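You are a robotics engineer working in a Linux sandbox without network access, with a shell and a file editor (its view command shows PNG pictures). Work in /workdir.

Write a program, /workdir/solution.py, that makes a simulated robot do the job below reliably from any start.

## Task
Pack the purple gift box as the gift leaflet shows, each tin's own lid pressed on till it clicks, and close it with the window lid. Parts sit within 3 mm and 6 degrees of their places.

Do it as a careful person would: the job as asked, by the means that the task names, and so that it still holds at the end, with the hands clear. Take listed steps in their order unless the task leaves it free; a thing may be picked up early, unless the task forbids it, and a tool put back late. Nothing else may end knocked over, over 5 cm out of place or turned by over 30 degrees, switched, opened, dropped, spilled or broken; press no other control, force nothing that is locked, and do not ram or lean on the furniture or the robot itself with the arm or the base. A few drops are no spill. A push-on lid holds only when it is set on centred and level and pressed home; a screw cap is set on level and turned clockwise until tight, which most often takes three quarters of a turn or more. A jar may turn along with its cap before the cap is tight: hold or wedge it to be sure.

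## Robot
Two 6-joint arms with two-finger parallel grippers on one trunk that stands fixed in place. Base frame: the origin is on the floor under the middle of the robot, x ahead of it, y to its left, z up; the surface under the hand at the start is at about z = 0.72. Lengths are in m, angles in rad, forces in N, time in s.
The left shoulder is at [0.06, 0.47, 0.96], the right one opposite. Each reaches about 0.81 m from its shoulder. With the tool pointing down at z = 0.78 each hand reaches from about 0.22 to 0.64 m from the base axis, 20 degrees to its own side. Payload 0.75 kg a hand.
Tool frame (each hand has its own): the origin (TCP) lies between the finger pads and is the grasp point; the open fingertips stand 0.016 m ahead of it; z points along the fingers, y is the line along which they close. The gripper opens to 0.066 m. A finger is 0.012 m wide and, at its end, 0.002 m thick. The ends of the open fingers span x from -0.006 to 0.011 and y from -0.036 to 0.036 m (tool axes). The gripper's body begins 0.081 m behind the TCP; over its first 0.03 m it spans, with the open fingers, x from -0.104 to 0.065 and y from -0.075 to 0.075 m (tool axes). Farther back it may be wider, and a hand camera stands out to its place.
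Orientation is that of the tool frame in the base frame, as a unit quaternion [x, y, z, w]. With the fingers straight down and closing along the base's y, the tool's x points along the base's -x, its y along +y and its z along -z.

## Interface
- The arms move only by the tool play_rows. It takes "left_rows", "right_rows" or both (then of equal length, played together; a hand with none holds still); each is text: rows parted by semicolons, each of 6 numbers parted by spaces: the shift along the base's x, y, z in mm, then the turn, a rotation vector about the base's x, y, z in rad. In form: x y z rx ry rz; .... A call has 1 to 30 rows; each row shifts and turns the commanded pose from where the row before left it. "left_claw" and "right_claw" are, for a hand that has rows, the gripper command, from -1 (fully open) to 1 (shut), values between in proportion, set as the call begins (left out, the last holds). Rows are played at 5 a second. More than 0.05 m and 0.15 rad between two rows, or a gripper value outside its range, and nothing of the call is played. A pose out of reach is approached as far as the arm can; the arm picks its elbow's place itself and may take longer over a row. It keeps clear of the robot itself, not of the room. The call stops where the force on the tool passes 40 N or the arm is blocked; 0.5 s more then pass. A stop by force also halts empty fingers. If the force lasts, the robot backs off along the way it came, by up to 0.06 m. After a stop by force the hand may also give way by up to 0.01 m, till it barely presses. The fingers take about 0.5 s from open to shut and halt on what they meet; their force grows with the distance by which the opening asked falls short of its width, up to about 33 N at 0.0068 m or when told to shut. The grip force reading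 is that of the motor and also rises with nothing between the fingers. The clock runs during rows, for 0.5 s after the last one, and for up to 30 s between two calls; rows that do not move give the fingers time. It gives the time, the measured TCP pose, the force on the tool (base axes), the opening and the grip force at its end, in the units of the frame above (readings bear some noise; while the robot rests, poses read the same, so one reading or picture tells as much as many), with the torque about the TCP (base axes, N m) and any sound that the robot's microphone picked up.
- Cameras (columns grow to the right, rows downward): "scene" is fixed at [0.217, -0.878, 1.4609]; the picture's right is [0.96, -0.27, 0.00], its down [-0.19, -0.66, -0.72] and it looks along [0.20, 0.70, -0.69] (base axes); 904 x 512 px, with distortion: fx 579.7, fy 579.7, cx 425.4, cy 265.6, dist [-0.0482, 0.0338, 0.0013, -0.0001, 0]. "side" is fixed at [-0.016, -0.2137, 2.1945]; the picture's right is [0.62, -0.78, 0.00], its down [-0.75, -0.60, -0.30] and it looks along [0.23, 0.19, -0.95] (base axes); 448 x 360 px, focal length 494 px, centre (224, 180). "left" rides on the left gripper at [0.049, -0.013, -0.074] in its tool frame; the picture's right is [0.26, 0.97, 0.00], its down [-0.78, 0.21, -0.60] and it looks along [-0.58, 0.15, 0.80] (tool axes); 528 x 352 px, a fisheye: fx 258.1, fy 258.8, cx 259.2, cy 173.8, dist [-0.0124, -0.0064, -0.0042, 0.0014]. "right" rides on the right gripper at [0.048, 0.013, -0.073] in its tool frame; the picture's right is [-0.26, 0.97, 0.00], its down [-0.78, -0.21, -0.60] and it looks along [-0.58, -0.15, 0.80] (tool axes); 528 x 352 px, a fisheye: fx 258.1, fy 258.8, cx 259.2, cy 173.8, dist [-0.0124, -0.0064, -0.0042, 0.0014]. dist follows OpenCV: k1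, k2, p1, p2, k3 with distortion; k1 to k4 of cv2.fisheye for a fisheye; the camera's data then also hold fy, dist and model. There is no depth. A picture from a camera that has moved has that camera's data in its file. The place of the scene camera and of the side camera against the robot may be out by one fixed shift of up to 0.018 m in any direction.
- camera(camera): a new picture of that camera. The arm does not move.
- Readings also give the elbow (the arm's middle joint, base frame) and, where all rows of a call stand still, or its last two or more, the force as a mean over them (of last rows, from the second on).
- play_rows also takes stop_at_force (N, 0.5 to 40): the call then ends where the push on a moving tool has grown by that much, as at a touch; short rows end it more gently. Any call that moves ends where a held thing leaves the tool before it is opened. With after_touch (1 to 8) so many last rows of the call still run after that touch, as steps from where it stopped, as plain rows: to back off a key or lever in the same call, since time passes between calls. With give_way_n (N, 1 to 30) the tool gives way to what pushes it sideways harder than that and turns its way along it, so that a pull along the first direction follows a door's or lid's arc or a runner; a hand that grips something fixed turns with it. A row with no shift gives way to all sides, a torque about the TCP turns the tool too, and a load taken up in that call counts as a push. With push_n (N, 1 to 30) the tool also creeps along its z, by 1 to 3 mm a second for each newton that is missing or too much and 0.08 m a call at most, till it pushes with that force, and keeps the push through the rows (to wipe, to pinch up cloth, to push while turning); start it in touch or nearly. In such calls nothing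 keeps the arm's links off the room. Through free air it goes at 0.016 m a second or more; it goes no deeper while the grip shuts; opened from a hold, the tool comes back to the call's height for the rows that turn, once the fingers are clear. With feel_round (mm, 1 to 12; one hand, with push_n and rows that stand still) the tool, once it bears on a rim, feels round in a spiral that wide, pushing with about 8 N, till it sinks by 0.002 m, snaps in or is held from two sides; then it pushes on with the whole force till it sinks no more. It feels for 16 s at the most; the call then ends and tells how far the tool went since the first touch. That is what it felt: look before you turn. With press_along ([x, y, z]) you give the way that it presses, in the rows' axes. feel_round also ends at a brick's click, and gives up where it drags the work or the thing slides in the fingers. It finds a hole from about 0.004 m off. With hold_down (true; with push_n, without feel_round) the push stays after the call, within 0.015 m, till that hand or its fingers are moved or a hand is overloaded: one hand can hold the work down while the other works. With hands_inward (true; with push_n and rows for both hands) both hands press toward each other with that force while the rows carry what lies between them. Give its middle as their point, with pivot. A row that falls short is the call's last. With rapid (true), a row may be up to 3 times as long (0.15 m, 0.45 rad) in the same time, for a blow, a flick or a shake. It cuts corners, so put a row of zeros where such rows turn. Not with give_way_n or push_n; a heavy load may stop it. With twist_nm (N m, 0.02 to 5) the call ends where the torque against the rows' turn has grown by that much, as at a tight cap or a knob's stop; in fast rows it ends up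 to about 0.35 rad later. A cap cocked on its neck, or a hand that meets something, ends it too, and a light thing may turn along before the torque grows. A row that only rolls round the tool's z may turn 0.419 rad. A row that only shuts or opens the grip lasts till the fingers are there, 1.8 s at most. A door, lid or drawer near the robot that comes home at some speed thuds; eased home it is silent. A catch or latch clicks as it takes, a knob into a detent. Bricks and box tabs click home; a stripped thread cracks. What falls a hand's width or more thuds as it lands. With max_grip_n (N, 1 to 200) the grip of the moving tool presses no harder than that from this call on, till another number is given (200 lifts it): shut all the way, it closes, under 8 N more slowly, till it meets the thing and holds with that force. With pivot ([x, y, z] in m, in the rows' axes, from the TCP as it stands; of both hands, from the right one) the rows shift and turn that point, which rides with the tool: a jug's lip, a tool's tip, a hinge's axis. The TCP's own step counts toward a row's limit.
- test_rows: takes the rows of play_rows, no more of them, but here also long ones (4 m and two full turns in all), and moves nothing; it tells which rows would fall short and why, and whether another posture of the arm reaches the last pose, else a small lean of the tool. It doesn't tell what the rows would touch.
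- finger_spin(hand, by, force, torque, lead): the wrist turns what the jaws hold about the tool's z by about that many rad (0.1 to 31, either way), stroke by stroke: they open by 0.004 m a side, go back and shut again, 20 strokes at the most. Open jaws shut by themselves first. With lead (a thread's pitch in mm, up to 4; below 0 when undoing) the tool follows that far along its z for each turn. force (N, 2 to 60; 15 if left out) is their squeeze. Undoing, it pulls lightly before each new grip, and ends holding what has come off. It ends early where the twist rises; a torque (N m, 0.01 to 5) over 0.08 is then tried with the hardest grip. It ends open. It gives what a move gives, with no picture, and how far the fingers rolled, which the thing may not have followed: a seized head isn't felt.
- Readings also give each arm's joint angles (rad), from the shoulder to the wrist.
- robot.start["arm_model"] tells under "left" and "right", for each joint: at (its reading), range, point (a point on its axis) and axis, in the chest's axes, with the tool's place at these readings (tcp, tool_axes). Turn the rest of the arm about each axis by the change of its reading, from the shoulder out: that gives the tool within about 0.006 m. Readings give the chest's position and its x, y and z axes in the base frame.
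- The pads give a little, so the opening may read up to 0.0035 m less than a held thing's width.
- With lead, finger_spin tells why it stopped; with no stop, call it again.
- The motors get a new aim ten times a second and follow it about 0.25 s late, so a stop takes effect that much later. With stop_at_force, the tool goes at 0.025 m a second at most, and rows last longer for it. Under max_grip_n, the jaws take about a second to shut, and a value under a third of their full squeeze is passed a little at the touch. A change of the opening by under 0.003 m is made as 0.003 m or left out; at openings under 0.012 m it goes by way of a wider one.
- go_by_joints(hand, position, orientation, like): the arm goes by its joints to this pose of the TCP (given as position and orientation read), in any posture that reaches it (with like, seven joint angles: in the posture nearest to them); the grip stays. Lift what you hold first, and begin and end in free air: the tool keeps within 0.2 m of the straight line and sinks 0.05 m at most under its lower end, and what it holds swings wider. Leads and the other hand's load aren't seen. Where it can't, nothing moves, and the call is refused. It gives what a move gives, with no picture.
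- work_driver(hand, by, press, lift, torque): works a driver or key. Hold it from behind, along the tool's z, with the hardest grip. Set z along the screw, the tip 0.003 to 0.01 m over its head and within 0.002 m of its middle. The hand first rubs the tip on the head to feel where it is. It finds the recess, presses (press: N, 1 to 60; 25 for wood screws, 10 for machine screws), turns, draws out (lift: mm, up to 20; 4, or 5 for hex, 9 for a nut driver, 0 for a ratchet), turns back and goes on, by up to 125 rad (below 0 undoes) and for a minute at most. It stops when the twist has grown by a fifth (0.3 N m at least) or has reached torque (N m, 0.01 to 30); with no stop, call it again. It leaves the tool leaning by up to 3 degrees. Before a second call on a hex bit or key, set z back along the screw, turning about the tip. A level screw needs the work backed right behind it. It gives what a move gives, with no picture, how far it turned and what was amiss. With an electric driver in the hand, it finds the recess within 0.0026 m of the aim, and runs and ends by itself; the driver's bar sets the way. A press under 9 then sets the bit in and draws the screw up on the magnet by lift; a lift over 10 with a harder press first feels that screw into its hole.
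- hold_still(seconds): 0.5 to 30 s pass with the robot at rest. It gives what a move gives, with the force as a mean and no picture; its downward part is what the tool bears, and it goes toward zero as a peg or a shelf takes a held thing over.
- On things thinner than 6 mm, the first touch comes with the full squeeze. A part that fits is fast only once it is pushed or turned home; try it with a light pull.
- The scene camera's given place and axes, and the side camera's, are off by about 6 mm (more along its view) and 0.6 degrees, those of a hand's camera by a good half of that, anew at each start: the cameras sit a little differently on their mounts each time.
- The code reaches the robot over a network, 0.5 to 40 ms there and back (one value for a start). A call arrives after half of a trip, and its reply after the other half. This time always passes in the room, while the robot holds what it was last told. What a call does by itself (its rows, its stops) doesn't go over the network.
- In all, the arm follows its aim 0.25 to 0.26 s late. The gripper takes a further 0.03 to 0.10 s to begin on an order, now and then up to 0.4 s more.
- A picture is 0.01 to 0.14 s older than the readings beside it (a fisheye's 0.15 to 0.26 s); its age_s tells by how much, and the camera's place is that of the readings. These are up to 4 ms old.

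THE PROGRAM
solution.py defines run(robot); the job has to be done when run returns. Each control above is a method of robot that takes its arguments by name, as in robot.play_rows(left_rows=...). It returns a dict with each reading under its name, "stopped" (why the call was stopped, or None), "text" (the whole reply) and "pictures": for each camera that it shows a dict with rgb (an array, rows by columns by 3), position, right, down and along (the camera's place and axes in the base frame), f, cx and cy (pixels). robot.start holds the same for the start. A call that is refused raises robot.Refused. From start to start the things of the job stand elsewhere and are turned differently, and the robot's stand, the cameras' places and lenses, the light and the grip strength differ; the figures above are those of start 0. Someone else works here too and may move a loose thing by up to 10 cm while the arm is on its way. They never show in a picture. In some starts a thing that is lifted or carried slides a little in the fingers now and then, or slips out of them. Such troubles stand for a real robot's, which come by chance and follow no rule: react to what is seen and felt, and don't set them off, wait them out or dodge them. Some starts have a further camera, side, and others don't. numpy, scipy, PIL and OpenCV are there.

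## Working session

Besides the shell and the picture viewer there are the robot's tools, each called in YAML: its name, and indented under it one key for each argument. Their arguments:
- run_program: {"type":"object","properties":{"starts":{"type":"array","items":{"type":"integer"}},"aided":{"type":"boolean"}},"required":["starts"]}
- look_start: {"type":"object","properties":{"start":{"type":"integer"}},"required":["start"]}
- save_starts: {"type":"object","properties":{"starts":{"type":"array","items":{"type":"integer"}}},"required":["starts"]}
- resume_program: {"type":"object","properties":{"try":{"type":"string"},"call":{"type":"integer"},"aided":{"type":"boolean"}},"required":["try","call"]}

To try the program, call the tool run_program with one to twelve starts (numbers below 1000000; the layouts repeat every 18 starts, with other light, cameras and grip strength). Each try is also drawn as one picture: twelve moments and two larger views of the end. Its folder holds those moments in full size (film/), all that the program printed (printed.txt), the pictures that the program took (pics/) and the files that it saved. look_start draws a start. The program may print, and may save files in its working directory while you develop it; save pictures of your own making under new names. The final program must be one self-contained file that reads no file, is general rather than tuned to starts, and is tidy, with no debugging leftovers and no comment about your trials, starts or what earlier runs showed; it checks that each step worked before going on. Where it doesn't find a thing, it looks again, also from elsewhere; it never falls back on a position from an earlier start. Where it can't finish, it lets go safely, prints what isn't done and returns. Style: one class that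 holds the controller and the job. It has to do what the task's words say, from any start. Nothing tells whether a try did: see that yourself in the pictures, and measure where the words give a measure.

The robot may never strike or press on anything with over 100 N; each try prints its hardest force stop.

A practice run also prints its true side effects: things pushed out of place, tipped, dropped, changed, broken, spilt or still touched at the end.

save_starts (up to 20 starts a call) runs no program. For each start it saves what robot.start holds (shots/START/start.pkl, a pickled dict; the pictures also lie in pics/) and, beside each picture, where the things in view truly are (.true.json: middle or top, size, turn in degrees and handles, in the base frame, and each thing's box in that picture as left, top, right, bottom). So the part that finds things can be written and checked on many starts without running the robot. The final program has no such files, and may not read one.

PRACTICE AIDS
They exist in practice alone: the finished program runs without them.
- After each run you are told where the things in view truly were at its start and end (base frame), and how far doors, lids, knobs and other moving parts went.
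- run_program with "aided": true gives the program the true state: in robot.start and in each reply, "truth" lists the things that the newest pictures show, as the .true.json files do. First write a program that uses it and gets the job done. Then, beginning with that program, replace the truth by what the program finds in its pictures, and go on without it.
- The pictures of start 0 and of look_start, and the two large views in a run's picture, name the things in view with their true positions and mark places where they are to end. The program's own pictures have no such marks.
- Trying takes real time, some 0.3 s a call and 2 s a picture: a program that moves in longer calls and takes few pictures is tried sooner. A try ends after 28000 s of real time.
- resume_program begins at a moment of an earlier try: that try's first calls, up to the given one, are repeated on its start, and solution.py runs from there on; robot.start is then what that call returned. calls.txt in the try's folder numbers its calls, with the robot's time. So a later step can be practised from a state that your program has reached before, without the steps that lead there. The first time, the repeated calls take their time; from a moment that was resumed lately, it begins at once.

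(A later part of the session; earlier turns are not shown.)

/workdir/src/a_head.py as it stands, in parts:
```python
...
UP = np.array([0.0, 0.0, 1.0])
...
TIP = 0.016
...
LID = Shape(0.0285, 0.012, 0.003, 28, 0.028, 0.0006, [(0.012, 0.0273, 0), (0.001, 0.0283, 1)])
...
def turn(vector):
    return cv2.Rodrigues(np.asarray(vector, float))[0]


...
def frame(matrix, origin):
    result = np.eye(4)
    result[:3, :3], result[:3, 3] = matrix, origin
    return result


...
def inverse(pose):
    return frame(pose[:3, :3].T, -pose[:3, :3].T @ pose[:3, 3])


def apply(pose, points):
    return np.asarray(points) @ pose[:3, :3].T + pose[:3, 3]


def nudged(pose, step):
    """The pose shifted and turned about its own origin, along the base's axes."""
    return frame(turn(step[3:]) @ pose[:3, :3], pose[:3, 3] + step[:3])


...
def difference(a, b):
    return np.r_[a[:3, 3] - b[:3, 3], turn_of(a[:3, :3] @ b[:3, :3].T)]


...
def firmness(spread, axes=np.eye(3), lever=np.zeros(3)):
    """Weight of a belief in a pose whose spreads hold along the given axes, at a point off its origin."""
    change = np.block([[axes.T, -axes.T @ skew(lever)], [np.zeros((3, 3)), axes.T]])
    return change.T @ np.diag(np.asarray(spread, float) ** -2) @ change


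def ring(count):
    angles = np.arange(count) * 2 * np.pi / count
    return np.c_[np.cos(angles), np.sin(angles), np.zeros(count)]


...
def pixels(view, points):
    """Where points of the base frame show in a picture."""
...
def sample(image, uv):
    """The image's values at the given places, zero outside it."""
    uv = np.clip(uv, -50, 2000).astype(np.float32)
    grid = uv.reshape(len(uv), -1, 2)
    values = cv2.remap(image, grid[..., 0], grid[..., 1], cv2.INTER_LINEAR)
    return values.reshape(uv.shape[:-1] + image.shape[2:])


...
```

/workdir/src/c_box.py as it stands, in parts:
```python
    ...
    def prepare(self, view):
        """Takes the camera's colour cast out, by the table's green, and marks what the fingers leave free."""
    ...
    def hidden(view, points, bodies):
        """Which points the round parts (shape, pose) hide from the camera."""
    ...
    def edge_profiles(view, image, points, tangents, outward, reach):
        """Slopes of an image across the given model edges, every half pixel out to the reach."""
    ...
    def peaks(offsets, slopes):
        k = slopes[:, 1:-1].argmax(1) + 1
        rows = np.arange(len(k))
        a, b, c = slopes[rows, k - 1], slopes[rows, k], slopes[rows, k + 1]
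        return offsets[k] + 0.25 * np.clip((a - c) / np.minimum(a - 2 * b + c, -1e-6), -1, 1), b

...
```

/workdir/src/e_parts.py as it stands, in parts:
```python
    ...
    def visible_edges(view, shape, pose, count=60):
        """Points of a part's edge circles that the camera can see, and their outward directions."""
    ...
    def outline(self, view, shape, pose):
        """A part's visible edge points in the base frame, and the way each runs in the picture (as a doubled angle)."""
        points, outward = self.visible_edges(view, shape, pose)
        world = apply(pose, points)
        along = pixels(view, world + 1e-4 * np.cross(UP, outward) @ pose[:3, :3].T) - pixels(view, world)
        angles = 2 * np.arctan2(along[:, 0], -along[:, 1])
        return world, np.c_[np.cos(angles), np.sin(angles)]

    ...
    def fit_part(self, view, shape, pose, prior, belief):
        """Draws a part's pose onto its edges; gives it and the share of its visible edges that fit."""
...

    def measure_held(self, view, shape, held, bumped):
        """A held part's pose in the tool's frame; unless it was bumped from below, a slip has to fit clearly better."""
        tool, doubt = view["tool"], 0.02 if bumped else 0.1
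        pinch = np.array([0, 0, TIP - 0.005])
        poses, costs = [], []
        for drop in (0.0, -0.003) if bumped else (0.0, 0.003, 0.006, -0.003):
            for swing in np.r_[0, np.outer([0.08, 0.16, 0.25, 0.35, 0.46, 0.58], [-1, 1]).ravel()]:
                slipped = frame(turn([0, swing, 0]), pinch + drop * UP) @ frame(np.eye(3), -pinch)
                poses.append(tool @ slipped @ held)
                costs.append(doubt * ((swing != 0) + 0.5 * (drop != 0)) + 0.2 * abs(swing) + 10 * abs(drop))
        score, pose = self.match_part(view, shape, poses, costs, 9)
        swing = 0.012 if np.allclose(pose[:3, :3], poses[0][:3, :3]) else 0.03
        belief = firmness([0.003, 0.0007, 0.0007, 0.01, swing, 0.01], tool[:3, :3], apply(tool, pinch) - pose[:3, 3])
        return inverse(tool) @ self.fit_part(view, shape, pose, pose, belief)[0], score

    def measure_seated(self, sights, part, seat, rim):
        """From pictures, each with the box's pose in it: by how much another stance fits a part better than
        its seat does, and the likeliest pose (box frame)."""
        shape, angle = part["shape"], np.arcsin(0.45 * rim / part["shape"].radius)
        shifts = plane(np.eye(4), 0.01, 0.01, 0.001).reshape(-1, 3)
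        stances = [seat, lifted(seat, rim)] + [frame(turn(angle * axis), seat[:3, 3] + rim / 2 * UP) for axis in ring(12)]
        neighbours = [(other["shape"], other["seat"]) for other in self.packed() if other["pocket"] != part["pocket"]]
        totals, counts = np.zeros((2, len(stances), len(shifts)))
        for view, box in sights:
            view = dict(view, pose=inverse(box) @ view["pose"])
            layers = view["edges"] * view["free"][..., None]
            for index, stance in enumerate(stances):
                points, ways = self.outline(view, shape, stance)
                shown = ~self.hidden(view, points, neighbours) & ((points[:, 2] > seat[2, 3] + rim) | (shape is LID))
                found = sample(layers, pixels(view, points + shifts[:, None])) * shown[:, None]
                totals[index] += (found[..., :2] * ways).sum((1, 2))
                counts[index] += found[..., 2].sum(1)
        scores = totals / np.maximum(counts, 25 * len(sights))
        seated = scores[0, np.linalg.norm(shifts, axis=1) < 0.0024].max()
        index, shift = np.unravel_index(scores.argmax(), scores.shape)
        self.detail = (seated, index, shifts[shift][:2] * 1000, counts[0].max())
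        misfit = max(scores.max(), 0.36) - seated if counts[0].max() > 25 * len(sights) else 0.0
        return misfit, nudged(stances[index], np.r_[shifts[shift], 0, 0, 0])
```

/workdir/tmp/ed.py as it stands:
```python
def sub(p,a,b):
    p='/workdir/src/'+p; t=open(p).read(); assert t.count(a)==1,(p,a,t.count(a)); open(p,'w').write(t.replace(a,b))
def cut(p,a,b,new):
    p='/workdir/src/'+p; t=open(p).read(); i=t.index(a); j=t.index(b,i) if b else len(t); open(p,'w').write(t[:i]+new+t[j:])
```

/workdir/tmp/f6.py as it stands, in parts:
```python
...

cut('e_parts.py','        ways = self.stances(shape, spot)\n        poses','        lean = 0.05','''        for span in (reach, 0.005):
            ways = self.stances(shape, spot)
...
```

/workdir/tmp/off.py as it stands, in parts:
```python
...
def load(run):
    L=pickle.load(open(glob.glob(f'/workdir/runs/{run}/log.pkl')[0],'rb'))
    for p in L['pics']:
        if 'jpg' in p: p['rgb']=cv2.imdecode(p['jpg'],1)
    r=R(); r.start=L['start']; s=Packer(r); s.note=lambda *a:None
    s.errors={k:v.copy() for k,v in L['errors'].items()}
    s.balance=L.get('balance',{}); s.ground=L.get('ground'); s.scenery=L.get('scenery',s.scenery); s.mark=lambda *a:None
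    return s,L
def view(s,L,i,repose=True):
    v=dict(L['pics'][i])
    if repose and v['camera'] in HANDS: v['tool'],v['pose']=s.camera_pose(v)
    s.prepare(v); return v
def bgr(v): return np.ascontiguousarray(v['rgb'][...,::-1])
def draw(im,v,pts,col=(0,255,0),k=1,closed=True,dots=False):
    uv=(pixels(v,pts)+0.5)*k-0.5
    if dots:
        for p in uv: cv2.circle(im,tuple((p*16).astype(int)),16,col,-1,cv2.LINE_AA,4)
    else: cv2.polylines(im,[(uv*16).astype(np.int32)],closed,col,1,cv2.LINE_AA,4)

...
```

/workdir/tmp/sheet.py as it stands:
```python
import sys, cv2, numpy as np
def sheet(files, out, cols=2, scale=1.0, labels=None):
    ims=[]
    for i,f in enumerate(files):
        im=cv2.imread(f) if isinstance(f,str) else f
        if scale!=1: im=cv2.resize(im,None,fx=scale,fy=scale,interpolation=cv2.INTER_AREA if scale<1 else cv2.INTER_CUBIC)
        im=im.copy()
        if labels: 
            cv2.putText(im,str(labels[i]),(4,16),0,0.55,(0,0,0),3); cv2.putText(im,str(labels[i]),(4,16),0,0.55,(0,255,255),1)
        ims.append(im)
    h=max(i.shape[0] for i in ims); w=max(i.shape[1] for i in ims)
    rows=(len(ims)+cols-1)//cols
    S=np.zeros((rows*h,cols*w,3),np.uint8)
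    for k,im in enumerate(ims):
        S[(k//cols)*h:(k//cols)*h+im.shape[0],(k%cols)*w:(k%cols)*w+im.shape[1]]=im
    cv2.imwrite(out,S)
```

```bash
cd /workdir && cat runs/022_start*/printed.txt | sort | uniq -c | sort -rn | head -30; cat runs/021_start*/printed.txt runs/020_start*/printed.txt | sort | uniq -c | sort -rn | head
```

```text
      9 The box is packed and closed.
      4 Mishap: the black lid has caught on the rim
      2 Mishap: the silver lid isn't where it was
      1 Mishap: the right arm stopped: stopped in row 6 (right hand): the held thing left the tool; the commanded pose is now the measured one
      1 Mishap: the right arm stopped: stopped in row 10 (right hand): the held thing left the tool; the commanded pose is now the measured one
      1 Mishap: the pink melt isn't where it was
      1 Mishap: the black tin has caught on the rim
      7 Mishap: the red cup is out of reach
      6 Mishap: the refill is not to be seen
      6 Mishap: the black lid is out of reach
      5 Mishap: the black lid is not to be seen
      4 The box is packed and closed.
      3 Mishap: the red cup can't be brought to its place in this grasp
      1 Stopped: the refill is not to be seen. Not done: refill, window lid.
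      1 Stopped: the red cup is out of reach. Not done: red cup, red cup, refill, refill, refill, refill, pink melt, green melt, orange melt, blue tube, gold tin, black tin, silver tin, gold lid, black lid, silver lid, window lid.
      1 Stopped: the black lid is out of reach. Not done: black lid, silver lid, window lid.
      1 Stopped: the black lid is not to be seen. Not done: black lid, silver lid, window lid.
```

```bash
cd /workdir && cat > tmp/sl.py <<'E'
import pickle,numpy as np
np.set_printoptions(precision=3,suppress=True,linewidth=200)
for r in ('022_start42','022_start35'):
    L=pickle.load(open('runs/%s/log.pkl'%r,'rb'))
    M=L['moves']
    for i,m in enumerate(M):
        if m[4].get('stopped'):
            for k in range(i-4,i+2):
                h=M[k][0]; R=M[k][4]
                print(r,k,'%.1f'%R['clock'],R[h+'_position'],R[h+'_opening'],R[h+'_grasp_force'],R.get('heard'),R['stopped'] and 'STOP')
E
python3 tmp/sl.py; python3 tmp/sumry.py 022_79 | tail -14 | cut -c1-260
```

```text
022_start42 344 837.5 [0.355, -0.2906, 0.7861] 0.0657 0.0 None None
022_start42 345 839.7 [0.3566, -0.2886, 0.7617] 0.0657 0.1 None None
022_start42 346 842.0 [0.3571, -0.2885, 0.7618] 0.0546 22.5 None None
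022_start42 347 844.0 [0.3556, -0.288, 0.7789] 0.0546 22.8 None None
022_start42 348 846.6 [0.3873, -0.1717, 0.8346] 0.0084 0.0 None STOP
022_start42 349 848.0 [0.3873, -0.1713, 0.8346] 0.0165 0.0 None None
022_start35 280 641.6 [0.4918, -0.3444, 0.7822] 0.0661 0.1 None None
022_start35 281 643.6 [0.4909, -0.3428, 0.7621] 0.0661 0.0 None None
022_start35 282 646.0 [0.4908, -0.3424, 0.7609] 0.0548 23.2 None None
022_start35 283 648.0 [0.4904, -0.3414, 0.7806] 0.0548 23.3 None None
022_start35 284 651.6 [0.4852, -0.1137, 0.8285] 0.0003 0.1 None STOP
022_start35 285 653.0 [0.4852, -0.1137, 0.8285] 0.0084 0.1 None None
194 R0.00 s0.70 s0.67 |1.4 w h(1.1,0.0,-251,0.56) d4.4  MISHAP the black lid has caught on the rim
200 R0.00 s0.65 |0.6 w h(1.3,-0.5,-232,0.61) d2.7  MISHAP the black lid has caught on the rim
211 black lid 0.00 0.52 :: R0.00 s0.68 h(0.7,0.9,-199,0.59) |1.1 w w w d4.8 |1.3 w w d6.0 
218 silver lid 0.00 0.72 :: R0.00 s0.77 |1.3 w d9.8 
inspect  0.00/0.80 0.05/0.69 0.00/0.89 0.00/0.87 0.00/0.75 0.00/0.74 0.01/0.73 0.02/0.59 0.00/0.65 0.05/0.58 0.00/0.68
223  closed? [260.5 348.3   0.5] 0.0019602508956460822 -1.5006393468018717
225  dragged [  2.9  -3.2   0.    0.    0.  -31.8]
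225  cover plan 6.15 0.15 0 3.141592653589793 right
225  pull 0.784825871399847 0.09000000000000001 0.7499999999999998 0.008903652122990713
226  closed? [161.6 260.8   0.7] 0.005835782829802442 -1.4894513684222552
226  cover plan 0.62 0.62 3.141592653589793 3.141592653589793 left
232 w  down [-0.9  0.6 -3.1 15.1 -2.8 -1.9]
233  closed? [ 0.8  0.5 -1.5] 0.012483514492759648 0.006189277322881104
233  real 2650
```

```bash
cd /workdir && grep -l "left the tool" runs/*/log.txt runs/*/calls.txt 2>/dev/null; for f in runs/01[4-9]*/log.txt runs/02*/log.txt; do n=$(grep -c "width " $f); s=$(grep -c "MISHAP.*\(left the tool\|slipped\)" $f); echo -n "$(echo $f | cut -d/ -f2):$n/$s "; done; echo; grep -h -B12 "MISHAP.*\(left the tool\|slipped\)" runs/01*/log.txt | grep "plan \|MISHAP" | cut -c1-140
```

```text
runs/022_start35/log.txt
runs/022_start42/log.txt
014_start0:0/0 015_start1:0/0 015_start13:0/0 015_start7:0/0 016_start11:0/0 016_start15:0/0 016_start20:0/0 016_start4:0/0 016_start9:0/0 017_start18:0/0 017_start21:0/0 017_start23:0/0 017_start24:0/0 017_start25:0/0 017_start26:0/0 017_start28:0/0 017_start30:0/0 017_start32:0/0 018_start18:19/0 018_start25:31/0 019_start19:21/0 019_start22:10/0 020_start29:3/0 020_start34:25/0 020_start40:18/0 020_start43:26/0 021_start27:19/0 021_start38:19/0 021_start47:25/0 021_start61:20/0 022_start31:19/0 022_start33:19/0 022_start35:20/1 022_start41:20/0 022_start42:23/1 022_start44:20/0 022_start46:19/0 022_start48:19/0 022_start79:30/0 
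```

```bash
cd /workdir && cat > tmp/sl2.py <<'E'
# in-hand slides: change between the check after the take and the first check at hover
import glob,re
for f in sorted(glob.glob('/workdir/runs/02[0-2]*/log.txt')):
    prev=None; name=None; out=[]
    for l in open(f):
        t=l.split('] ',1)[-1].strip()
        if t.startswith('plan'): name=' '.join(t.split()[1:3])
        if t.startswith('pic'): tag=t.split()[-1]; pic=t.split()[1]
        if t.startswith('held') and ('hover' in tag or 'set_down' in tag):
            v=[float(x) for x in re.findall(r'-?\d+\.?\d*(?:e-?\d+)?',t)]
            if abs(v[2])>1.8 or abs(v[0])>2 or abs(v[4])>60: out.append('%s@%s(%.1f,%.1f,%.0f|%.2f)'%(name,pic,v[0],v[2],v[4],v[6]))
    print(f.split('/')[-2],' '.join(out))
E
python3 tmp/sl2.py
```

```text
020_start29 
020_start34 red cup@41(0.3,0.3,-90|0.57) refill 0.23@132(1.3,-3.4,-18|0.60)
020_start40 
020_start43 black lid@193(-1.1,-1.5,154|0.32)
021_start27 gold tin@117(0.4,5.0,18|0.58)
021_start38 
021_start47 black lid@163(3.3,-4.5,5|0.66)
021_start61 
022_start31 
022_start33 
022_start35 black lid@165(-2.1,2.4,-8|0.58)
022_start41 
022_start42 blue tube@131(0.7,3.1,2|0.65) black lid@179(3.7,-4.5,-1|0.42)
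022_start44 blue tube@125(5.7,-0.4,84|0.38) silver tin@147(-1.1,2.4,1|0.51) black lid@161(4.7,-4.4,-3|0.60)
022_start46 
022_start48 
022_start79 black lid@188(-0.9,2.0,1|0.59) black lid@205(0.7,0.9,-199|0.59)
```

```bash
cd /workdir && cat tmp/show.py; cat tmp/off.py; grep -n "" runs/022_start79/log.txt | sed -n '/pic 179 /,/pic 211 /p' | grep -v "sink\|sight\|release\|at grasp" | cut -d: -f2- | cut -c1-130
```

```text
from off import *
ims=[]; labels=[]
for a in sys.argv[1:]:
    if '_' in a: L=pickle.load(open(glob.glob(f'/workdir/runs/{a.replace("_","_start")}/log.pkl')[0],'rb')); run=a; continue
    p=L['pics'][int(a)]; p['rgb']=cv2.imdecode(p['jpg'],1); im=bgr(p)
    if p['rgb'].mean()<70: im=np.clip(im*(80/p['rgb'].mean()),0,255).astype(np.uint8)
    for sh,P in p.get('marks',[]):
        if sh is None: draw(im,p,apply(P,np.r_[rectangle(*COVER[:2])[0],rectangle(*COVER[:2],-COVER[2])[0]]),dots=True)
        else:
            for h,r,_ in sh: draw(im,p,apply(P,ring(24)*r+h*UP),dots=True)
    if im.shape[1]>528: im=cv2.resize(im,(528,299),interpolation=cv2.INTER_AREA)
    ims.append(im); labels.append('%s %s %s'%(run,a,p['tag']))
sheet(ims,'/workdir/tmp/a.png',min(3,len(ims)),labels=labels)
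"""offline helper: load a run's log into a Packer"""
import pickle, glob, sys, numpy as np, cv2
sys.path.insert(0,'/workdir/tmp')
from sheet import sheet
src=''.join(open(f).read() for f in sorted(glob.glob('/workdir/src/[a-m]_*.py')))
exec(compile(src,'packer','exec'),globals())
np.set_printoptions(precision=2,suppress=True,linewidth=200)
class R: Refused=RuntimeError
def load(run):
    L=pickle.load(open(glob.glob(f'/workdir/runs/{run}/log.pkl')[0],'rb'))
    for p in L['pics']:
        if 'jpg' in p: p['rgb']=cv2.imdecode(p['jpg'],1)
    r=R(); r.start=L['start']; s=Packer(r); s.note=lambda *a:None
    s.errors={k:v.copy() for k,v in L['errors'].items()}
    s.balance=L.get('balance',{}); s.ground=L.get('ground'); s.scenery=L.get('scenery',s.scenery); s.mark=lambda *a:None
    return s,L
def view(s,L,i,repose=True):
    v=dict(L['pics'][i])
    if repose and v['camera'] in HANDS: v['tool'],v['pose']=s.camera_pose(v)
    s.prepare(v); return v
def bgr(v): return np.ascontiguousarray(v['rgb'][...,::-1])
def draw(im,v,pts,col=(0,255,0),k=1,closed=True,dots=False):
    uv=(pixels(v,pts)+0.5)*k-0.5
    if dots:
        for p in uv: cv2.circle(im,tuple((p*16).astype(int)),16,col,-1,cv2.LINE_AA,4)
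    else: cv2.polylines(im,[(uv*16).astype(np.int32)],closed,col,1,cv2.LINE_AA,4)

def restore(s,L,i):
    p=L['pics'][i]; s.box,s.cover=p['box'],p['cover']
    for q,(a,b) in zip(s.parts,p['parts']): q['pose'],q['seat']=a,b
    s.load=p['load'] and dict(part=p['load'][0] and [q for q in s.parts if q['name']==p['load'][0] and q['seat'] is None][0],held=p['load'][1])
    return view(s,L,i,False)
[1175] pic 179 right check_load<take
[1175]   held [-0.3  0.   0.5 -2.2  0.5  0.1] 0.55
[1179] pic 180 right check_load<hover
[1179]   held [-0.7  0.5 -0.5  0.7 -1.1 -0.1] 0.51
[1179]   box 71 105 [ 4.1  3.9  0.8  0.1  2.3 11.4]
[1183]   -1 [ 0.2 -0.3  1.8 -0.3 -2.7 -8. ] [-0.5, -0.8, 3.7]
[1192]    wriggled
[1194] pic 181 right check_load<insert
[1194]   held [   0.4    0.6   -0.7    0.4 -360.7    0. ] 0.56
[1194]   depth 0.5 [-2.3 -0.1  1.1] 0.36
[1194] MISHAP the black lid has caught on the rim
[1200] pic 182 right check_load<set_down
[1200]   held [-0.4 -0.2  0.1  0.2  3.1 -0. ] 0.49
[1214] plan black lid 0.05 right yaw -0.39 lean 0.00 None [0.05]
[1219] pic 184 right approach<pack
[1219] seen [ 3.2 -0.3  1.6  1.  -0.6 -0. ] foot 6.6 tilt 0.00 score 0.57
[1225] width 56.8
[1225] pic 185 right check_load<take
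[1225]   held [-0.2 -0.1  0.2 -4.3  6.4  0. ] 0.64
[1231] pic 186 right check_load<hover
[1231]   held [-0.5  1.   1.  -5.8 13.2 -0. ] 0.54
[1231]   box 81 126 [-0.7  0.6  0.   0.5 -3.6  5. ]
[1235]   -1 [ 0.   0.6  2.7 -1.1 -0.7 -1.2] [2.7, 1.5, 4.2]
[1243]    wriggled
[1246] pic 187 right check_load<insert
[1246]   held [   1.9    1.6   -0.8    0.3 -244.     0.3] 0.59
[1246]   depth 2.7 [-3.   0.3  2.1] 0.25
[1246] MISHAP the black lid has caught on the rim
[1252] pic 188 right check_load<set_down
[1252]   held [-0.9 -1.4  2.   2.9  1.4  0.7] 0.59
[1265] plan black lid 0.07 right yaw 1.37 lean 0.00 None [0.07]
[1270] pic 190 right approach<pack
[1270] seen [ 6.   1.7 -1.3 -2.4  0.3 -0. ] foot 4.7 tilt 0.00 score 0.70
[1272] pic 191 right approach<pack
[1272] seen [-0.2  0.1 -0.3 -0.1  0.4 -0. ] foot 4.4 tilt 0.00 score 0.67
[1278] width 56.4
[1278] pic 192 right check_load<take
[1278]   held [-0.1  0.3 -0.3  2.8  9.5 -0. ] 0.54
[1283] pic 193 right check_load<hover
[1283]   held [-0.3  0.2 -0.1  0.5 -1.7  0. ] 0.60
[1283]   box 93 135 [ 0.7 -0.1  0.3  1.2 -4.1  5.7]
[1288]   -1 [-0.2 -1.4  3.8  1.5  6.5 -6.1] [-0.7, -0.1, 3.5]
[1295]    wriggled
[1300] pic 194 right check_load<insert
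[1300]   held [   1.1    0.9    0.     0.6 -251.1   -0.2] 0.56
[1300]   depth 4.4 [-2.2 -1.   0.3] 0.25
[1300] MISHAP the black lid has caught on the rim
[1305] pic 195 right check_load<set_down
[1305]   held [0.2 0.  0.5 1.7 9.3 0.4] 0.68
[1320] plan black lid 0.07 right yaw -0.95 lean 0.00 None [0.07]
[1327] pic 197 right approach<pack
[1327] seen [ 1.3  1.1 -0.1  1.5  0.3 -0. ] foot 5.9 tilt 0.00 score 0.65
[1333] width 56.4
[1333] pic 198 right check_load<take
[1333]   held [ 0.4  0.1 -0.2 -5.9  7.7  0. ] 0.62
[1342] pic 199 right check_load<hover
[1342]   held [-0.2  0.4  0.5 -6.  11.9 -0.1] 0.63
[1342]   box 98 141 [-0.6 -1.1  0.2  1.  -5.8  6.3]
[1345]   -1 [-0.5 -0.3  1.6 -1.9  1.6 -5.6] [-2.0, -2.1, 2.2]
[1353]    wriggled
[1355] pic 200 right check_load<insert
[1355]   held [   1.3    1.5   -0.5    3.7 -231.8    0.5] 0.61
[1355]   depth 2.7 [-2.5  0.4  2.5] 0.23
[1355] MISHAP the black lid has caught on the rim
[1361] pic 201 right check_load<set_down
[1361]   held [-0.3 -1.   0.8  5.5  5.3  1. ] 0.64
[1375] plan black lid 0.08 right yaw 1.93 lean 0.00 None [0.08]
[1381] pic 203 right approach<pack
[1381] seen [ 3.  -1.6  0.1 -1.2  1.   0. ] foot 6.1 tilt 0.00 score 0.68
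[1387] width 56.4
[1387] pic 204 right check_load<take
[1387]   held [ 0.3 -0.  -0.4 -5.3 13.2  0. ] 0.67
[1393] pic 205 right check_load<hover
[1393]   held [   0.7    1.1    0.9    2.4 -199.     0. ] 0.59
[1393]   box 95 140 [ 0.  -0.3  0.3  0.6 -1.6  8.5]
[1396] pic 206 right check_load<hover
[1396]   held [ 0.1  0.1 -0.2  5.1 -4.6  1. ] 0.67
[1396]   box 74 130 [-0.2  0.2 -0.1  1.6  1.2  2.1]
[1400]   -1 [ 0.2  1.1  3.8  6.3 -1.4 -1.9] [1.4, 1.4, 2.8]
[1407]    wriggled
[1412]    wriggled
[1417]    wriggled
[1417] pic 207 right check_load<insert
[1417]   held [ 1.2 -0.2 -0.1 -0.3 -1.9 -0.5] 0.60
[1417]   depth 4.8 [-0.7 -0.4  6.2] 0.00
[1422] pic 208 right check_load<hover
[1422]   held [-0.9  0.2  0.2  3.3  7.6  0.9] 0.62
[1422]   box 76 127 [ 0.9 -0.3  0.1  2.5  0.5 -1.3]
[1426]   -1 [  1.3   0.3   5.8   8.  -14.5   1.4] [2.2, 2.1, 4.2]
[1435]    wriggled
[1441]    wriggled
[1441] pic 209 right check_load<insert
[1441]   held [ 0.1  0.   0.4 -0.6  2.   0.1] 0.59
[1441]   depth 6.0 [0.5 0.3 5. ] 0.01
[1445] pic 210 right check_seat<insert
[1445]   box 95 147 [ 1.1 -1.2  0.3  3.4  0.8 -0.8]
[1448] pic 211 right check_seat<insert
```

```bash
cd /workdir/tmp && python3 show.py 022_79 180 181 186 187 193 194 206 207 209
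```

```text
(no output)
```

View /workdir/tmp/a.png

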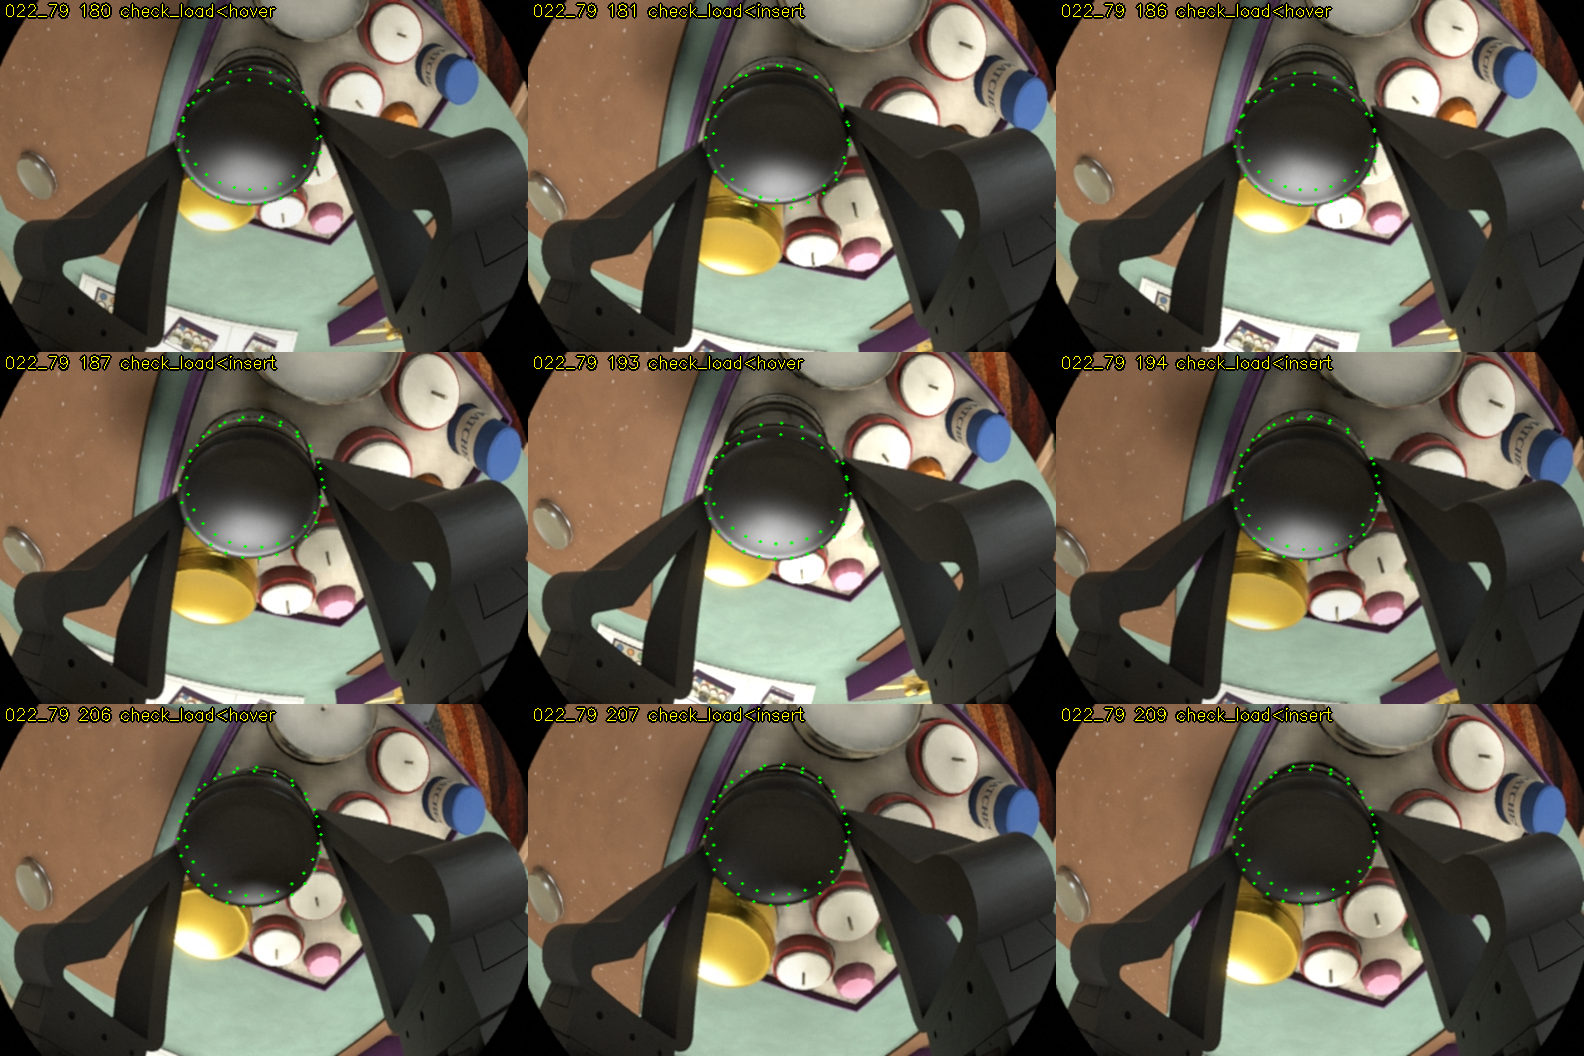

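```bash
cd /workdir/tmp && cat > m1.py <<'E'
from off import *
import re
def strip(s,v,shape,held):
    pose=v['tool']@held
    pts,out=s.visible_edges(v,shape,pose); out=out@pose[:3,:3].T
    return pts,out,pose
def moved(s,old,new,shape,held):
    pts,out,pose=strip(s,old,shape,held)
    W=apply(pose,pts); T=np.cross(pose[:3,2],out)
    res=[]
    for v in (old,new):
        w=dict(old,free=v['free'])
        uv,n,off,sl,free=s.edge_profiles(w,v['smooth'],W,T,out,4)
        sh,st=s.peaks(off,np.linalg.norm(sl,axis=2)); res.append((sh,st,free))
    ax=out@old['tool'][:3,0]
    d=res[1][0]-res[0][0]; good=(res[0][1]>12)&(res[0][2]&res[1][2])&(np.abs(res[0][0])<2)
    r=[]
    for side in (1,-1):
        g=good&(ax*side>0.6)
        r.append((g.sum(),((np.abs(d)<0.7)&g&(res[1][1]>9)).sum()))
    return r
rows=[]
for f in sorted(glob.glob('/workdir/runs/02[0-2]*/log.pkl')+glob.glob('/workdir/runs/019*/log.pkl')):
    run=f.split('/')[-2]; s,L=load(run); P=L['pics']
    for i in range(1,len(P)):
        if not(P[i]['tag'].startswith('check_load') and P[i-1]['tag'].startswith('check_load') and 'take' not in P[i]['tag']): continue
        name,held=P[i]['load']; shape=[p for p in s.parts if p['name']==name][0]['shape']
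        if not P[i].get('marks'): continue
        new=inverse(P[i]['tool'])@P[i]['marks'][0][1]
        a,b=view(s,L,i-1,False),view(s,L,i,False)
        r=moved(s,a,b,shape,held)
        pin=np.array([0,0,TIP-.005]); mv=apply(new@inverse(held),pin)-pin
        rows.append((run,i,name,P[i]['tag'][11:],difference(new,held)[4],mv*1000,r))
pickle.dump(rows,open('m1.pkl','wb'))
E
time python3 m1.py && cat > m2.py <<'E'
import pickle,numpy as np
np.set_printoptions(precision=1,suppress=True)
R=pickle.load(open('m1.pkl','rb')); print(len(R))
for run,i,name,tag,sw,mv,r in R:
    near=r[0][1]/max(r[0][0],1); far=r[1][1]/max(r[1][0],1)
    big=abs(sw)>0.045 or np.abs(mv).max()>1.6
    if (big and ('lid' in name or near>0.5)) : print(run[:3],run[9:],i,name,tag,'%.2f'%sw,mv,r[0][1],r[0][0],'|',r[1][1],r[1][0])
small=[(r[0][1]/max(r[0][0],1),name) for run,i,name,tag,sw,mv,r in R if abs(sw)<0.03 and np.abs(mv).max()<0.5]
for n in sorted({n for _,n in small}): print(n,np.percentile([a for a,b in small if b==n],[0,5,25,50]).round(2).tolist())
E
python3 m2.py
```

```text
804
019 19 120 blue tube insert -0.01 [-1.6 -0.4  3.3] 32 41 | 17 17
019 19 147 gold lid insert -0.27 [ 0.1  0.5 -1. ] 0 19 | 0 17
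019 19 152 gold lid hover -0.01 [-0.5  1.9  0.1] 11 23 | 0 17
019 22 58 red cup insert -0.00 [ 0.3 -0.1 -2.2] 28 41 | 4 16
020 34 132 refill hover -0.02 [ 1.6 -0.6 -3.4] 28 28 | 0 0
020 34 197 black lid insert 0.09 [-0.1 -0.  -0.3] 2 30 | 0 12
020 43 183 gold lid insert -0.00 [-0.9 -0.9  2. ] 7 25 | 7 18
020 43 190 black lid insert -0.07 [ 5.5  0.2 -2.4] 2 20 | 3 13
020 43 192 black lid insert -0.01 [ 1.8  1.8 -1. ] 1 18 | 1 14
020 43 193 black lid hover 0.15 [-1.9 -2.2  0.2] 0 12 | 4 11
020 43 195 black lid insert 0.01 [ 5.  -1.7  4.2] 0 6 | 1 14
021 27 139 gold lid insert 0.01 [ 0.7  0.2 -2.5] 15 23 | 6 13
021 27 149 black lid insert 0.01 [ 1.3  0.9 -2.1] 4 19 | 8 14
021 47 65 red cup set_down -0.01 [-1.  -1.9  0.2] 14 27 | 13 20
021 47 163 black lid set_down 0.01 [ 3.2  1.  -4.4] 4 10 | 5 5
021 61 87 pink melt insert -0.02 [-2.1 -0.1  3.6] 16 31 | 15 16
021 61 142 black lid insert 0.08 [0.5 0.8 0.7] 4 20 | 2 11
022 35 66 red cup insert 0.01 [ 1.7 -1.  -3.7] 15 28 | 10 18
022 35 165 black lid hover -0.01 [-2.  -0.4  2.4] 3 20 | 5 18
022 42 151 black tin hover -0.01 [-1.7  2.  -0.5] 9 12 | 16 18
022 42 152 black tin hover 0.00 [ 1.2 -2.3 -0.3] 9 9 | 22 23
022 42 179 black lid set_down -0.00 [ 3.7  0.1 -4.5] 4 15 | 9 15
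022 44 155 gold lid insert 0.11 [-0.   0.1 -0.3] 1 23 | 1 16
022 44 161 black lid set_down -0.00 [ 4.7  0.8 -4.4] 1 29 | 0 17
022 44 165 black lid insert -0.08 [0.5 0.2 0.8] 7 17 | 3 12
022 48 141 silver tin hover 0.01 [ 1.   1.7 -0.1] 15 25 | 2 11
022 48 142 silver tin hover -0.01 [-0.6 -2.1 -0.2] 19 20 | 20 21
022 79 55 red cup set_down 0.00 [0.6 0.4 1.7] 31 35 | 13 17
022 79 181 black lid insert -0.36 [ 3.2  0.6 -0.1] 7 15 | 0 16
022 79 187 black lid insert -0.24 [ 3.8  1.6 -0.3] 6 17 | 12 17
022 79 188 black lid set_down 0.00 [-0.9 -1.3  2. ] 7 12 | 2 12
022 79 194 black lid insert -0.25 [2.6 0.9 0.3] 8 19 | 4 15
022 79 200 black lid insert -0.23 [ 3.2  1.5 -0. ] 14 18 | 8 17
022 79 205 black lid hover -0.20 [2.3 1.2 0.9] 11 29 | 5 12
black lid [0.08, 0.14, 0.42, 0.53]
black tin [0.14, 0.2, 0.73, 0.86]
blue tube [0.16, 0.34, 0.58, 0.71]
gold lid [0.15, 0.17, 0.24, 0.6]
gold tin [0.32, 0.36, 0.68, 0.79]
green melt [0.19, 0.24, 0.51, 0.67]
orange melt [0.38, 0.43, 0.56, 0.76]
pink melt [0.3, 0.38, 0.48, 0.79]
red cup [0.04, 0.28, 0.47, 0.62]
refill [0.12, 0.28, 0.47, 0.65]
silver lid [0.32, 0.34, 0.45, 0.56]
silver tin [0.0, 0.24, 0.41, 0.65]
real	0m44.282s
user	0m43.822s
sys	0m0.580s
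```

```bash
cd /workdir/tmp && cat > m3.py <<'E'
# replays the in-hand measurements, chained from each take
from off import *
import os
only=sys.argv[1] if len(sys.argv)>1 else ''
if not os.path.exists('m3.pkl') or 'fresh' in sys.argv:
    S=[]
    for f in sorted(glob.glob('/workdir/runs/019*/log.pkl')+glob.glob('/workdir/runs/02*/log.pkl')):
        run=f.split('/')[-2]; s,L=load(run); P=L['pics']
        for i,p in enumerate(P):
            if p['tag']=='check_load<take': S.append((run,p['load'][0],L['balance'],[]))
            if p['tag'].startswith('check_load') and p.get('marks'): S[-1][3].append((i,{k:v for k,v in p.items() if k not in('rgb','truth','parts')}))
    pickle.dump(S,open('m3.pkl','wb'))
S=pickle.load(open('m3.pkl','rb')); s,L=load('022_start79'); del L
pin=np.array([0,0,TIP-.005]); allm=[]
for run,name,bal,seq in S:
    if only not in name or not seq: continue
    s.balance=bal; shape=[p for p in s.parts if p['name']==name][0]['shape']
    first=held=seq[0][1]['load'][1]; row=''; big=False
    for i,p in seq:
        v=dict(p,rgb=cv2.imdecode(p['jpg'],1)); s.prepare(v)
        new,score=s.measure_held(v,shape,held,'insert' in p['tag'])
        mv=(apply(new@inverse(held),pin)-pin)*1000; sw=difference(new,held)[4]; held=new; allm.append([*mv,sw*1000])
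        if abs(sw)>0.045 or np.abs(mv).max()>1.7: big=True; row+=' %d%s(%.2f %.1f %.1f %.1f|%.2f)'%(i,p['tag'][11],sw,*mv,score)
    if big: print(run[:3],run[9:],name,row)
print(len(allm),np.percentile(np.abs(allm),[50,90],axis=0).round(2).tolist())
E
time python3 m3.py lid
```

```text
019 19 gold lid  147i(-0.25 1.3 1.1 -2.6|0.70)
020 34 black lid  195t(-0.01 -2.8 -0.1 0.3|0.56) 197i(0.06 0.0 -0.4 0.2|0.52)
020 43 black lid  190i(0.16 -0.3 -0.4 -0.2|0.62) 192i(0.07 -0.7 0.8 0.0|0.51) 195i(0.24 -1.0 -0.1 0.6|0.57)
021 27 gold lid  137t(0.00 -1.7 0.9 0.2|0.67) 139i(0.01 0.7 0.2 -2.5|0.73)
021 27 black lid  149i(0.01 1.3 0.9 -2.1|0.67)
021 27 silver lid  154t(0.00 -2.2 0.3 -1.2|0.78)
021 47 black lid  163s(0.01 3.2 1.0 -4.4|0.66)
021 61 black lid  142i(0.08 0.5 0.8 0.7|0.62)
022 35 black lid  165h(-0.01 -2.0 -0.4 2.4|0.58)
022 42 black lid  179s(-0.00 3.7 0.1 -4.5|0.42)
022 44 gold lid  155i(0.11 -0.0 0.1 -0.3|0.67)
022 44 black lid  161s(-0.00 4.7 0.8 -4.4|0.60)
022 44 black lid  163t(-0.10 -0.5 0.9 0.3|0.46) 165i(-0.08 0.5 0.2 0.8|0.59)
022 79 black lid  181i(-0.36 3.2 0.6 -0.1|0.56)
022 79 black lid  187i(-0.24 3.8 1.6 -0.3|0.59) 188s(0.00 -0.9 -1.3 2.0|0.59)
022 79 black lid  194i(-0.25 2.6 0.9 0.3|0.56)
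022 79 black lid  200i(-0.23 3.2 1.5 -0.0|0.61)
022 79 black lid  205h(-0.20 2.3 1.2 0.9|0.59)
199 [[0.41, 0.27, 0.37, 7.71], [1.32, 0.84, 0.89, 19.94]]
real	0m23.534s
user	0m23.079s
sys	0m0.617s
```

```bash
cd /workdir/tmp && cat > z.py <<'E'
# zoomed crops of held parts
from off import *
ims=[]; labels=[]
for a in sys.argv[1:]:
    if '_' in a: L=pickle.load(open(glob.glob(f'/workdir/runs/{a.replace("_","_start")}/log.pkl')[0],'rb')); run=a; continue
    p=L['pics'][int(a)]; p['rgb']=cv2.imdecode(p['jpg'],1); k=2
    im=np.uint8(255*(bgr(p)/255.)**0.55); im=cv2.resize(im,None,fx=k,fy=k,interpolation=cv2.INTER_CUBIC)
    sh,P=p['marks'][0]
    for h,r,_ in sh: draw(im,p,apply(P,ring(12)*r+h*UP),dots=True,k=k)
    u,v=(pixels(p,apply(P,[0,0,sh[0][0]/2]))*k).astype(int); im=np.pad(im,((200,200),(200,200),(0,0)))
    ims.append(im[v+10:v+390,u+10:u+390].copy()); labels.append('%s %s %s'%(run,a,p['tag'][-8:]))
sheet(ims,'/workdir/tmp/a.png',min(4,len(ims)),labels=labels)
E
python3 z.py 022_79 185 186 187 188 021_47 162 163 022_44 160 161 020_43 189 190 194 195
```

```text
(no output)
```

View /workdir/tmp/a.png

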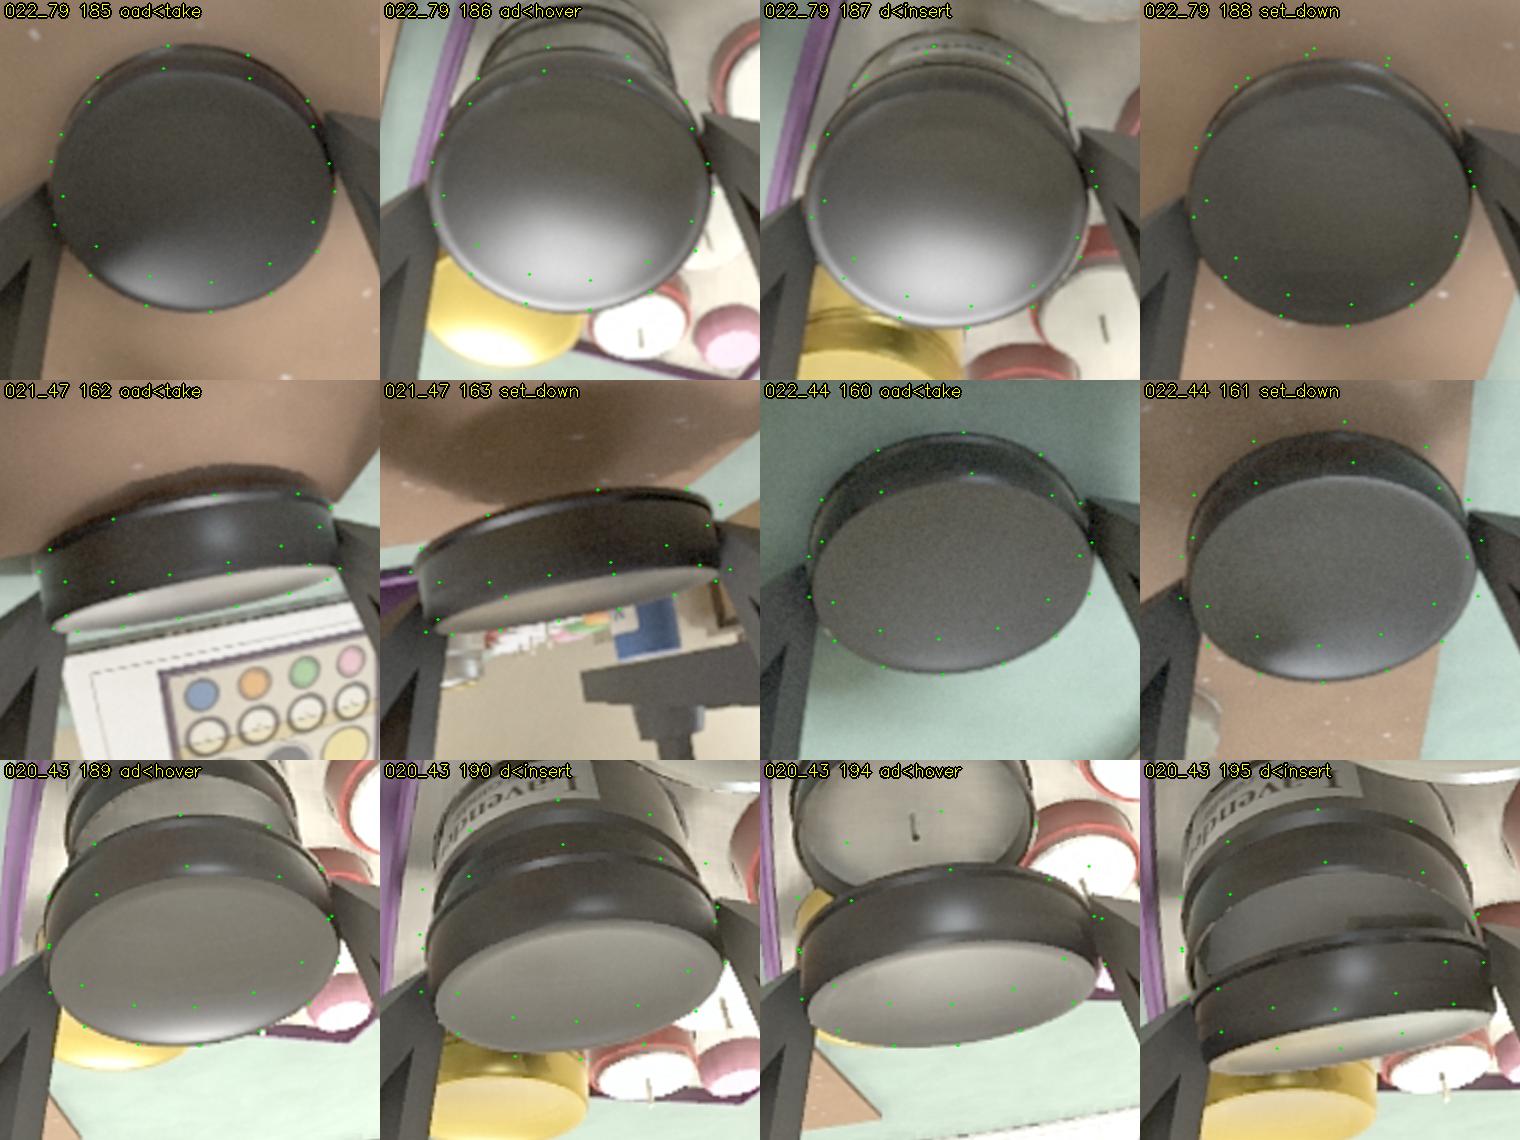

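```bash
cd /workdir/tmp && python3 m3.py > m3_old.txt; cat > p1.py <<'E'
from ed import *
cut('e_parts.py','    def measure_held','    def measure_seated','''    def agreement(self, view, points, ways, shifts):
        """For each shift of an outline: how much of it lies on like edges, and how many of its points are in sight."""
        found = sample(view["edges"] * view["free"][..., None], pixels(view, points + shifts[:, None]))
        return (found[..., :2] * ways).sum((1, 2)), found[..., 2].sum(1)

    def measure_held(self, view, shape, held, bumped):
        """A held part's pose in the tool's frame; unless it was bumped from below, a slip has to fit clearly better."""
        tool, pinch, best = view["tool"], np.array([0, 0, TIP - 0.005]), (-1.0, None, 0)
        slides = 0.0007 * np.array(list(product(range(-7, 8), (-1, 0, 1), range(-7, 4 if bumped else 13))))
        costs = 20 * np.linalg.norm(slides, axis=1)
        for swing in np.r_[0, np.outer([0.08, 0.16, 0.25, 0.35, 0.46, 0.58], [-1, 1]).ravel()]:
            pose = tool @ frame(turn([0, swing, 0]), pinch) @ frame(np.eye(3), -pinch) @ held
            points, ways = self.outline(view, shape, pose)
            totals, counts = self.agreement(view, points, ways, slides @ tool[:3, :3].T)
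            scores = totals / np.maximum(counts, 0.5 * len(points)) - costs
            score = scores.max() - 0.2 * abs(swing) - (swing != 0) * (0.02 if bumped else 0.1)
            if score > best[0]:
                best = (score, nudged(pose, np.r_[tool[:3, :3] @ slides[scores.argmax()], 0, 0, 0]), swing)
        score, pose, swing = best
        spread = [0.001, 0.0007, 0.0007, 0.01, 0.03 if swing else 0.012, 0.01]
        belief = firmness(spread, tool[:3, :3], apply(tool, pinch) - pose[:3, 3])
        return inverse(tool) @ self.fit_part(view, shape, pose, pose, belief)[0], score

''')
sub('e_parts.py','''            layers = view["edges"] * view["free"][..., None]
            for index, stance in enumerate(stances):
                points, ways = self.outline(view, shape, stance)
                shown = ~self.hidden(view, points, neighbours) & ((points[:, 2] > seat[2, 3] + rim) | (shape is LID))
                found = sample(layers, pixels(view, points + shifts[:, None])) * shown[:, None]
                totals[index] += (found[..., :2] * ways).sum((1, 2))
                counts[index] += found[..., 2].sum(1)
''','''            for index, stance in enumerate(stances):
                points, ways = self.outline(view, shape, stance)
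                shown = ~self.hidden(view, points, neighbours) & ((points[:, 2] > seat[2, 3] + rim) | (shape is LID))
                if shown.any():
                    tally[:, index] += self.agreement(view, points[shown], ways[shown], shifts)
''')
sub('e_parts.py','totals, counts = np.zeros((2, len(stances), len(shifts)))','totals, counts = tally = np.zeros((2, len(stances), len(shifts)))')
E
python3 p1.py; time python3 m3.py > m3_new.txt; grep lid m3_new.txt; tail -1 m3_old.txt m3_new.txt 2>/dev/null || (tail -n1 m3_old.txt; tail -n1 m3_new.txt); wc -l m3_old.txt m3_new.txt
```

```text
019 19 gold lid  147i(-0.26 -1.1 0.6 -0.7|0.71)
019 19 gold lid  151t(0.01 -0.6 -0.0 -2.0|0.66)
020 34 black lid  195t(0.01 -2.3 0.0 -0.7|0.55)
020 40 gold lid  139t(0.01 -0.3 0.3 -1.9|0.61)
020 43 gold lid  181t(0.01 0.6 0.1 -2.7|0.63)
020 43 black lid  190i(0.16 -0.4 -0.5 -0.0|0.58) 192i(0.07 -0.8 -0.1 0.4|0.49) 195i(0.25 -0.9 0.5 0.6|0.55)
021 27 black lid  147t(0.01 0.1 0.2 -2.7|0.64)
021 27 silver lid  154t(0.01 -2.1 0.3 -1.5|0.70)
021 47 gold lid  154t(0.01 -1.0 0.0 -1.9|0.66) 156i(0.06 0.2 -0.1 -0.4|0.61)
021 47 black lid  163s(0.00 1.7 0.1 -2.0|0.62)
022 33 black lid  156t(0.00 -1.3 0.2 -1.8|0.68)
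022 44 gold lid  155i(0.11 -0.0 0.1 -0.3|0.65)
022 44 black lid  161s(-0.00 2.2 0.2 -1.3|0.65)
022 44 black lid  163t(0.02 -4.3 0.2 2.0|0.50)
022 46 black lid  158h(-0.00 0.3 -0.1 -1.8|0.66)
022 79 black lid  182s(-0.01 0.5 -0.2 -1.8|0.45)
022 79 black lid  207i(-0.01 1.8 0.3 -0.5|0.49)
1178 [[0.28, 0.21, 0.28, 5.75], [1.01, 0.64, 0.78, 14.84]]
1178 [[0.24, 0.19, 0.35, 5.77], [0.92, 0.59, 0.99, 14.44]]
  89 m3_old.txt
  81 m3_new.txt
 170 total
real	1m50.548s
user	1m51.701s
sys	0m0.959s
```

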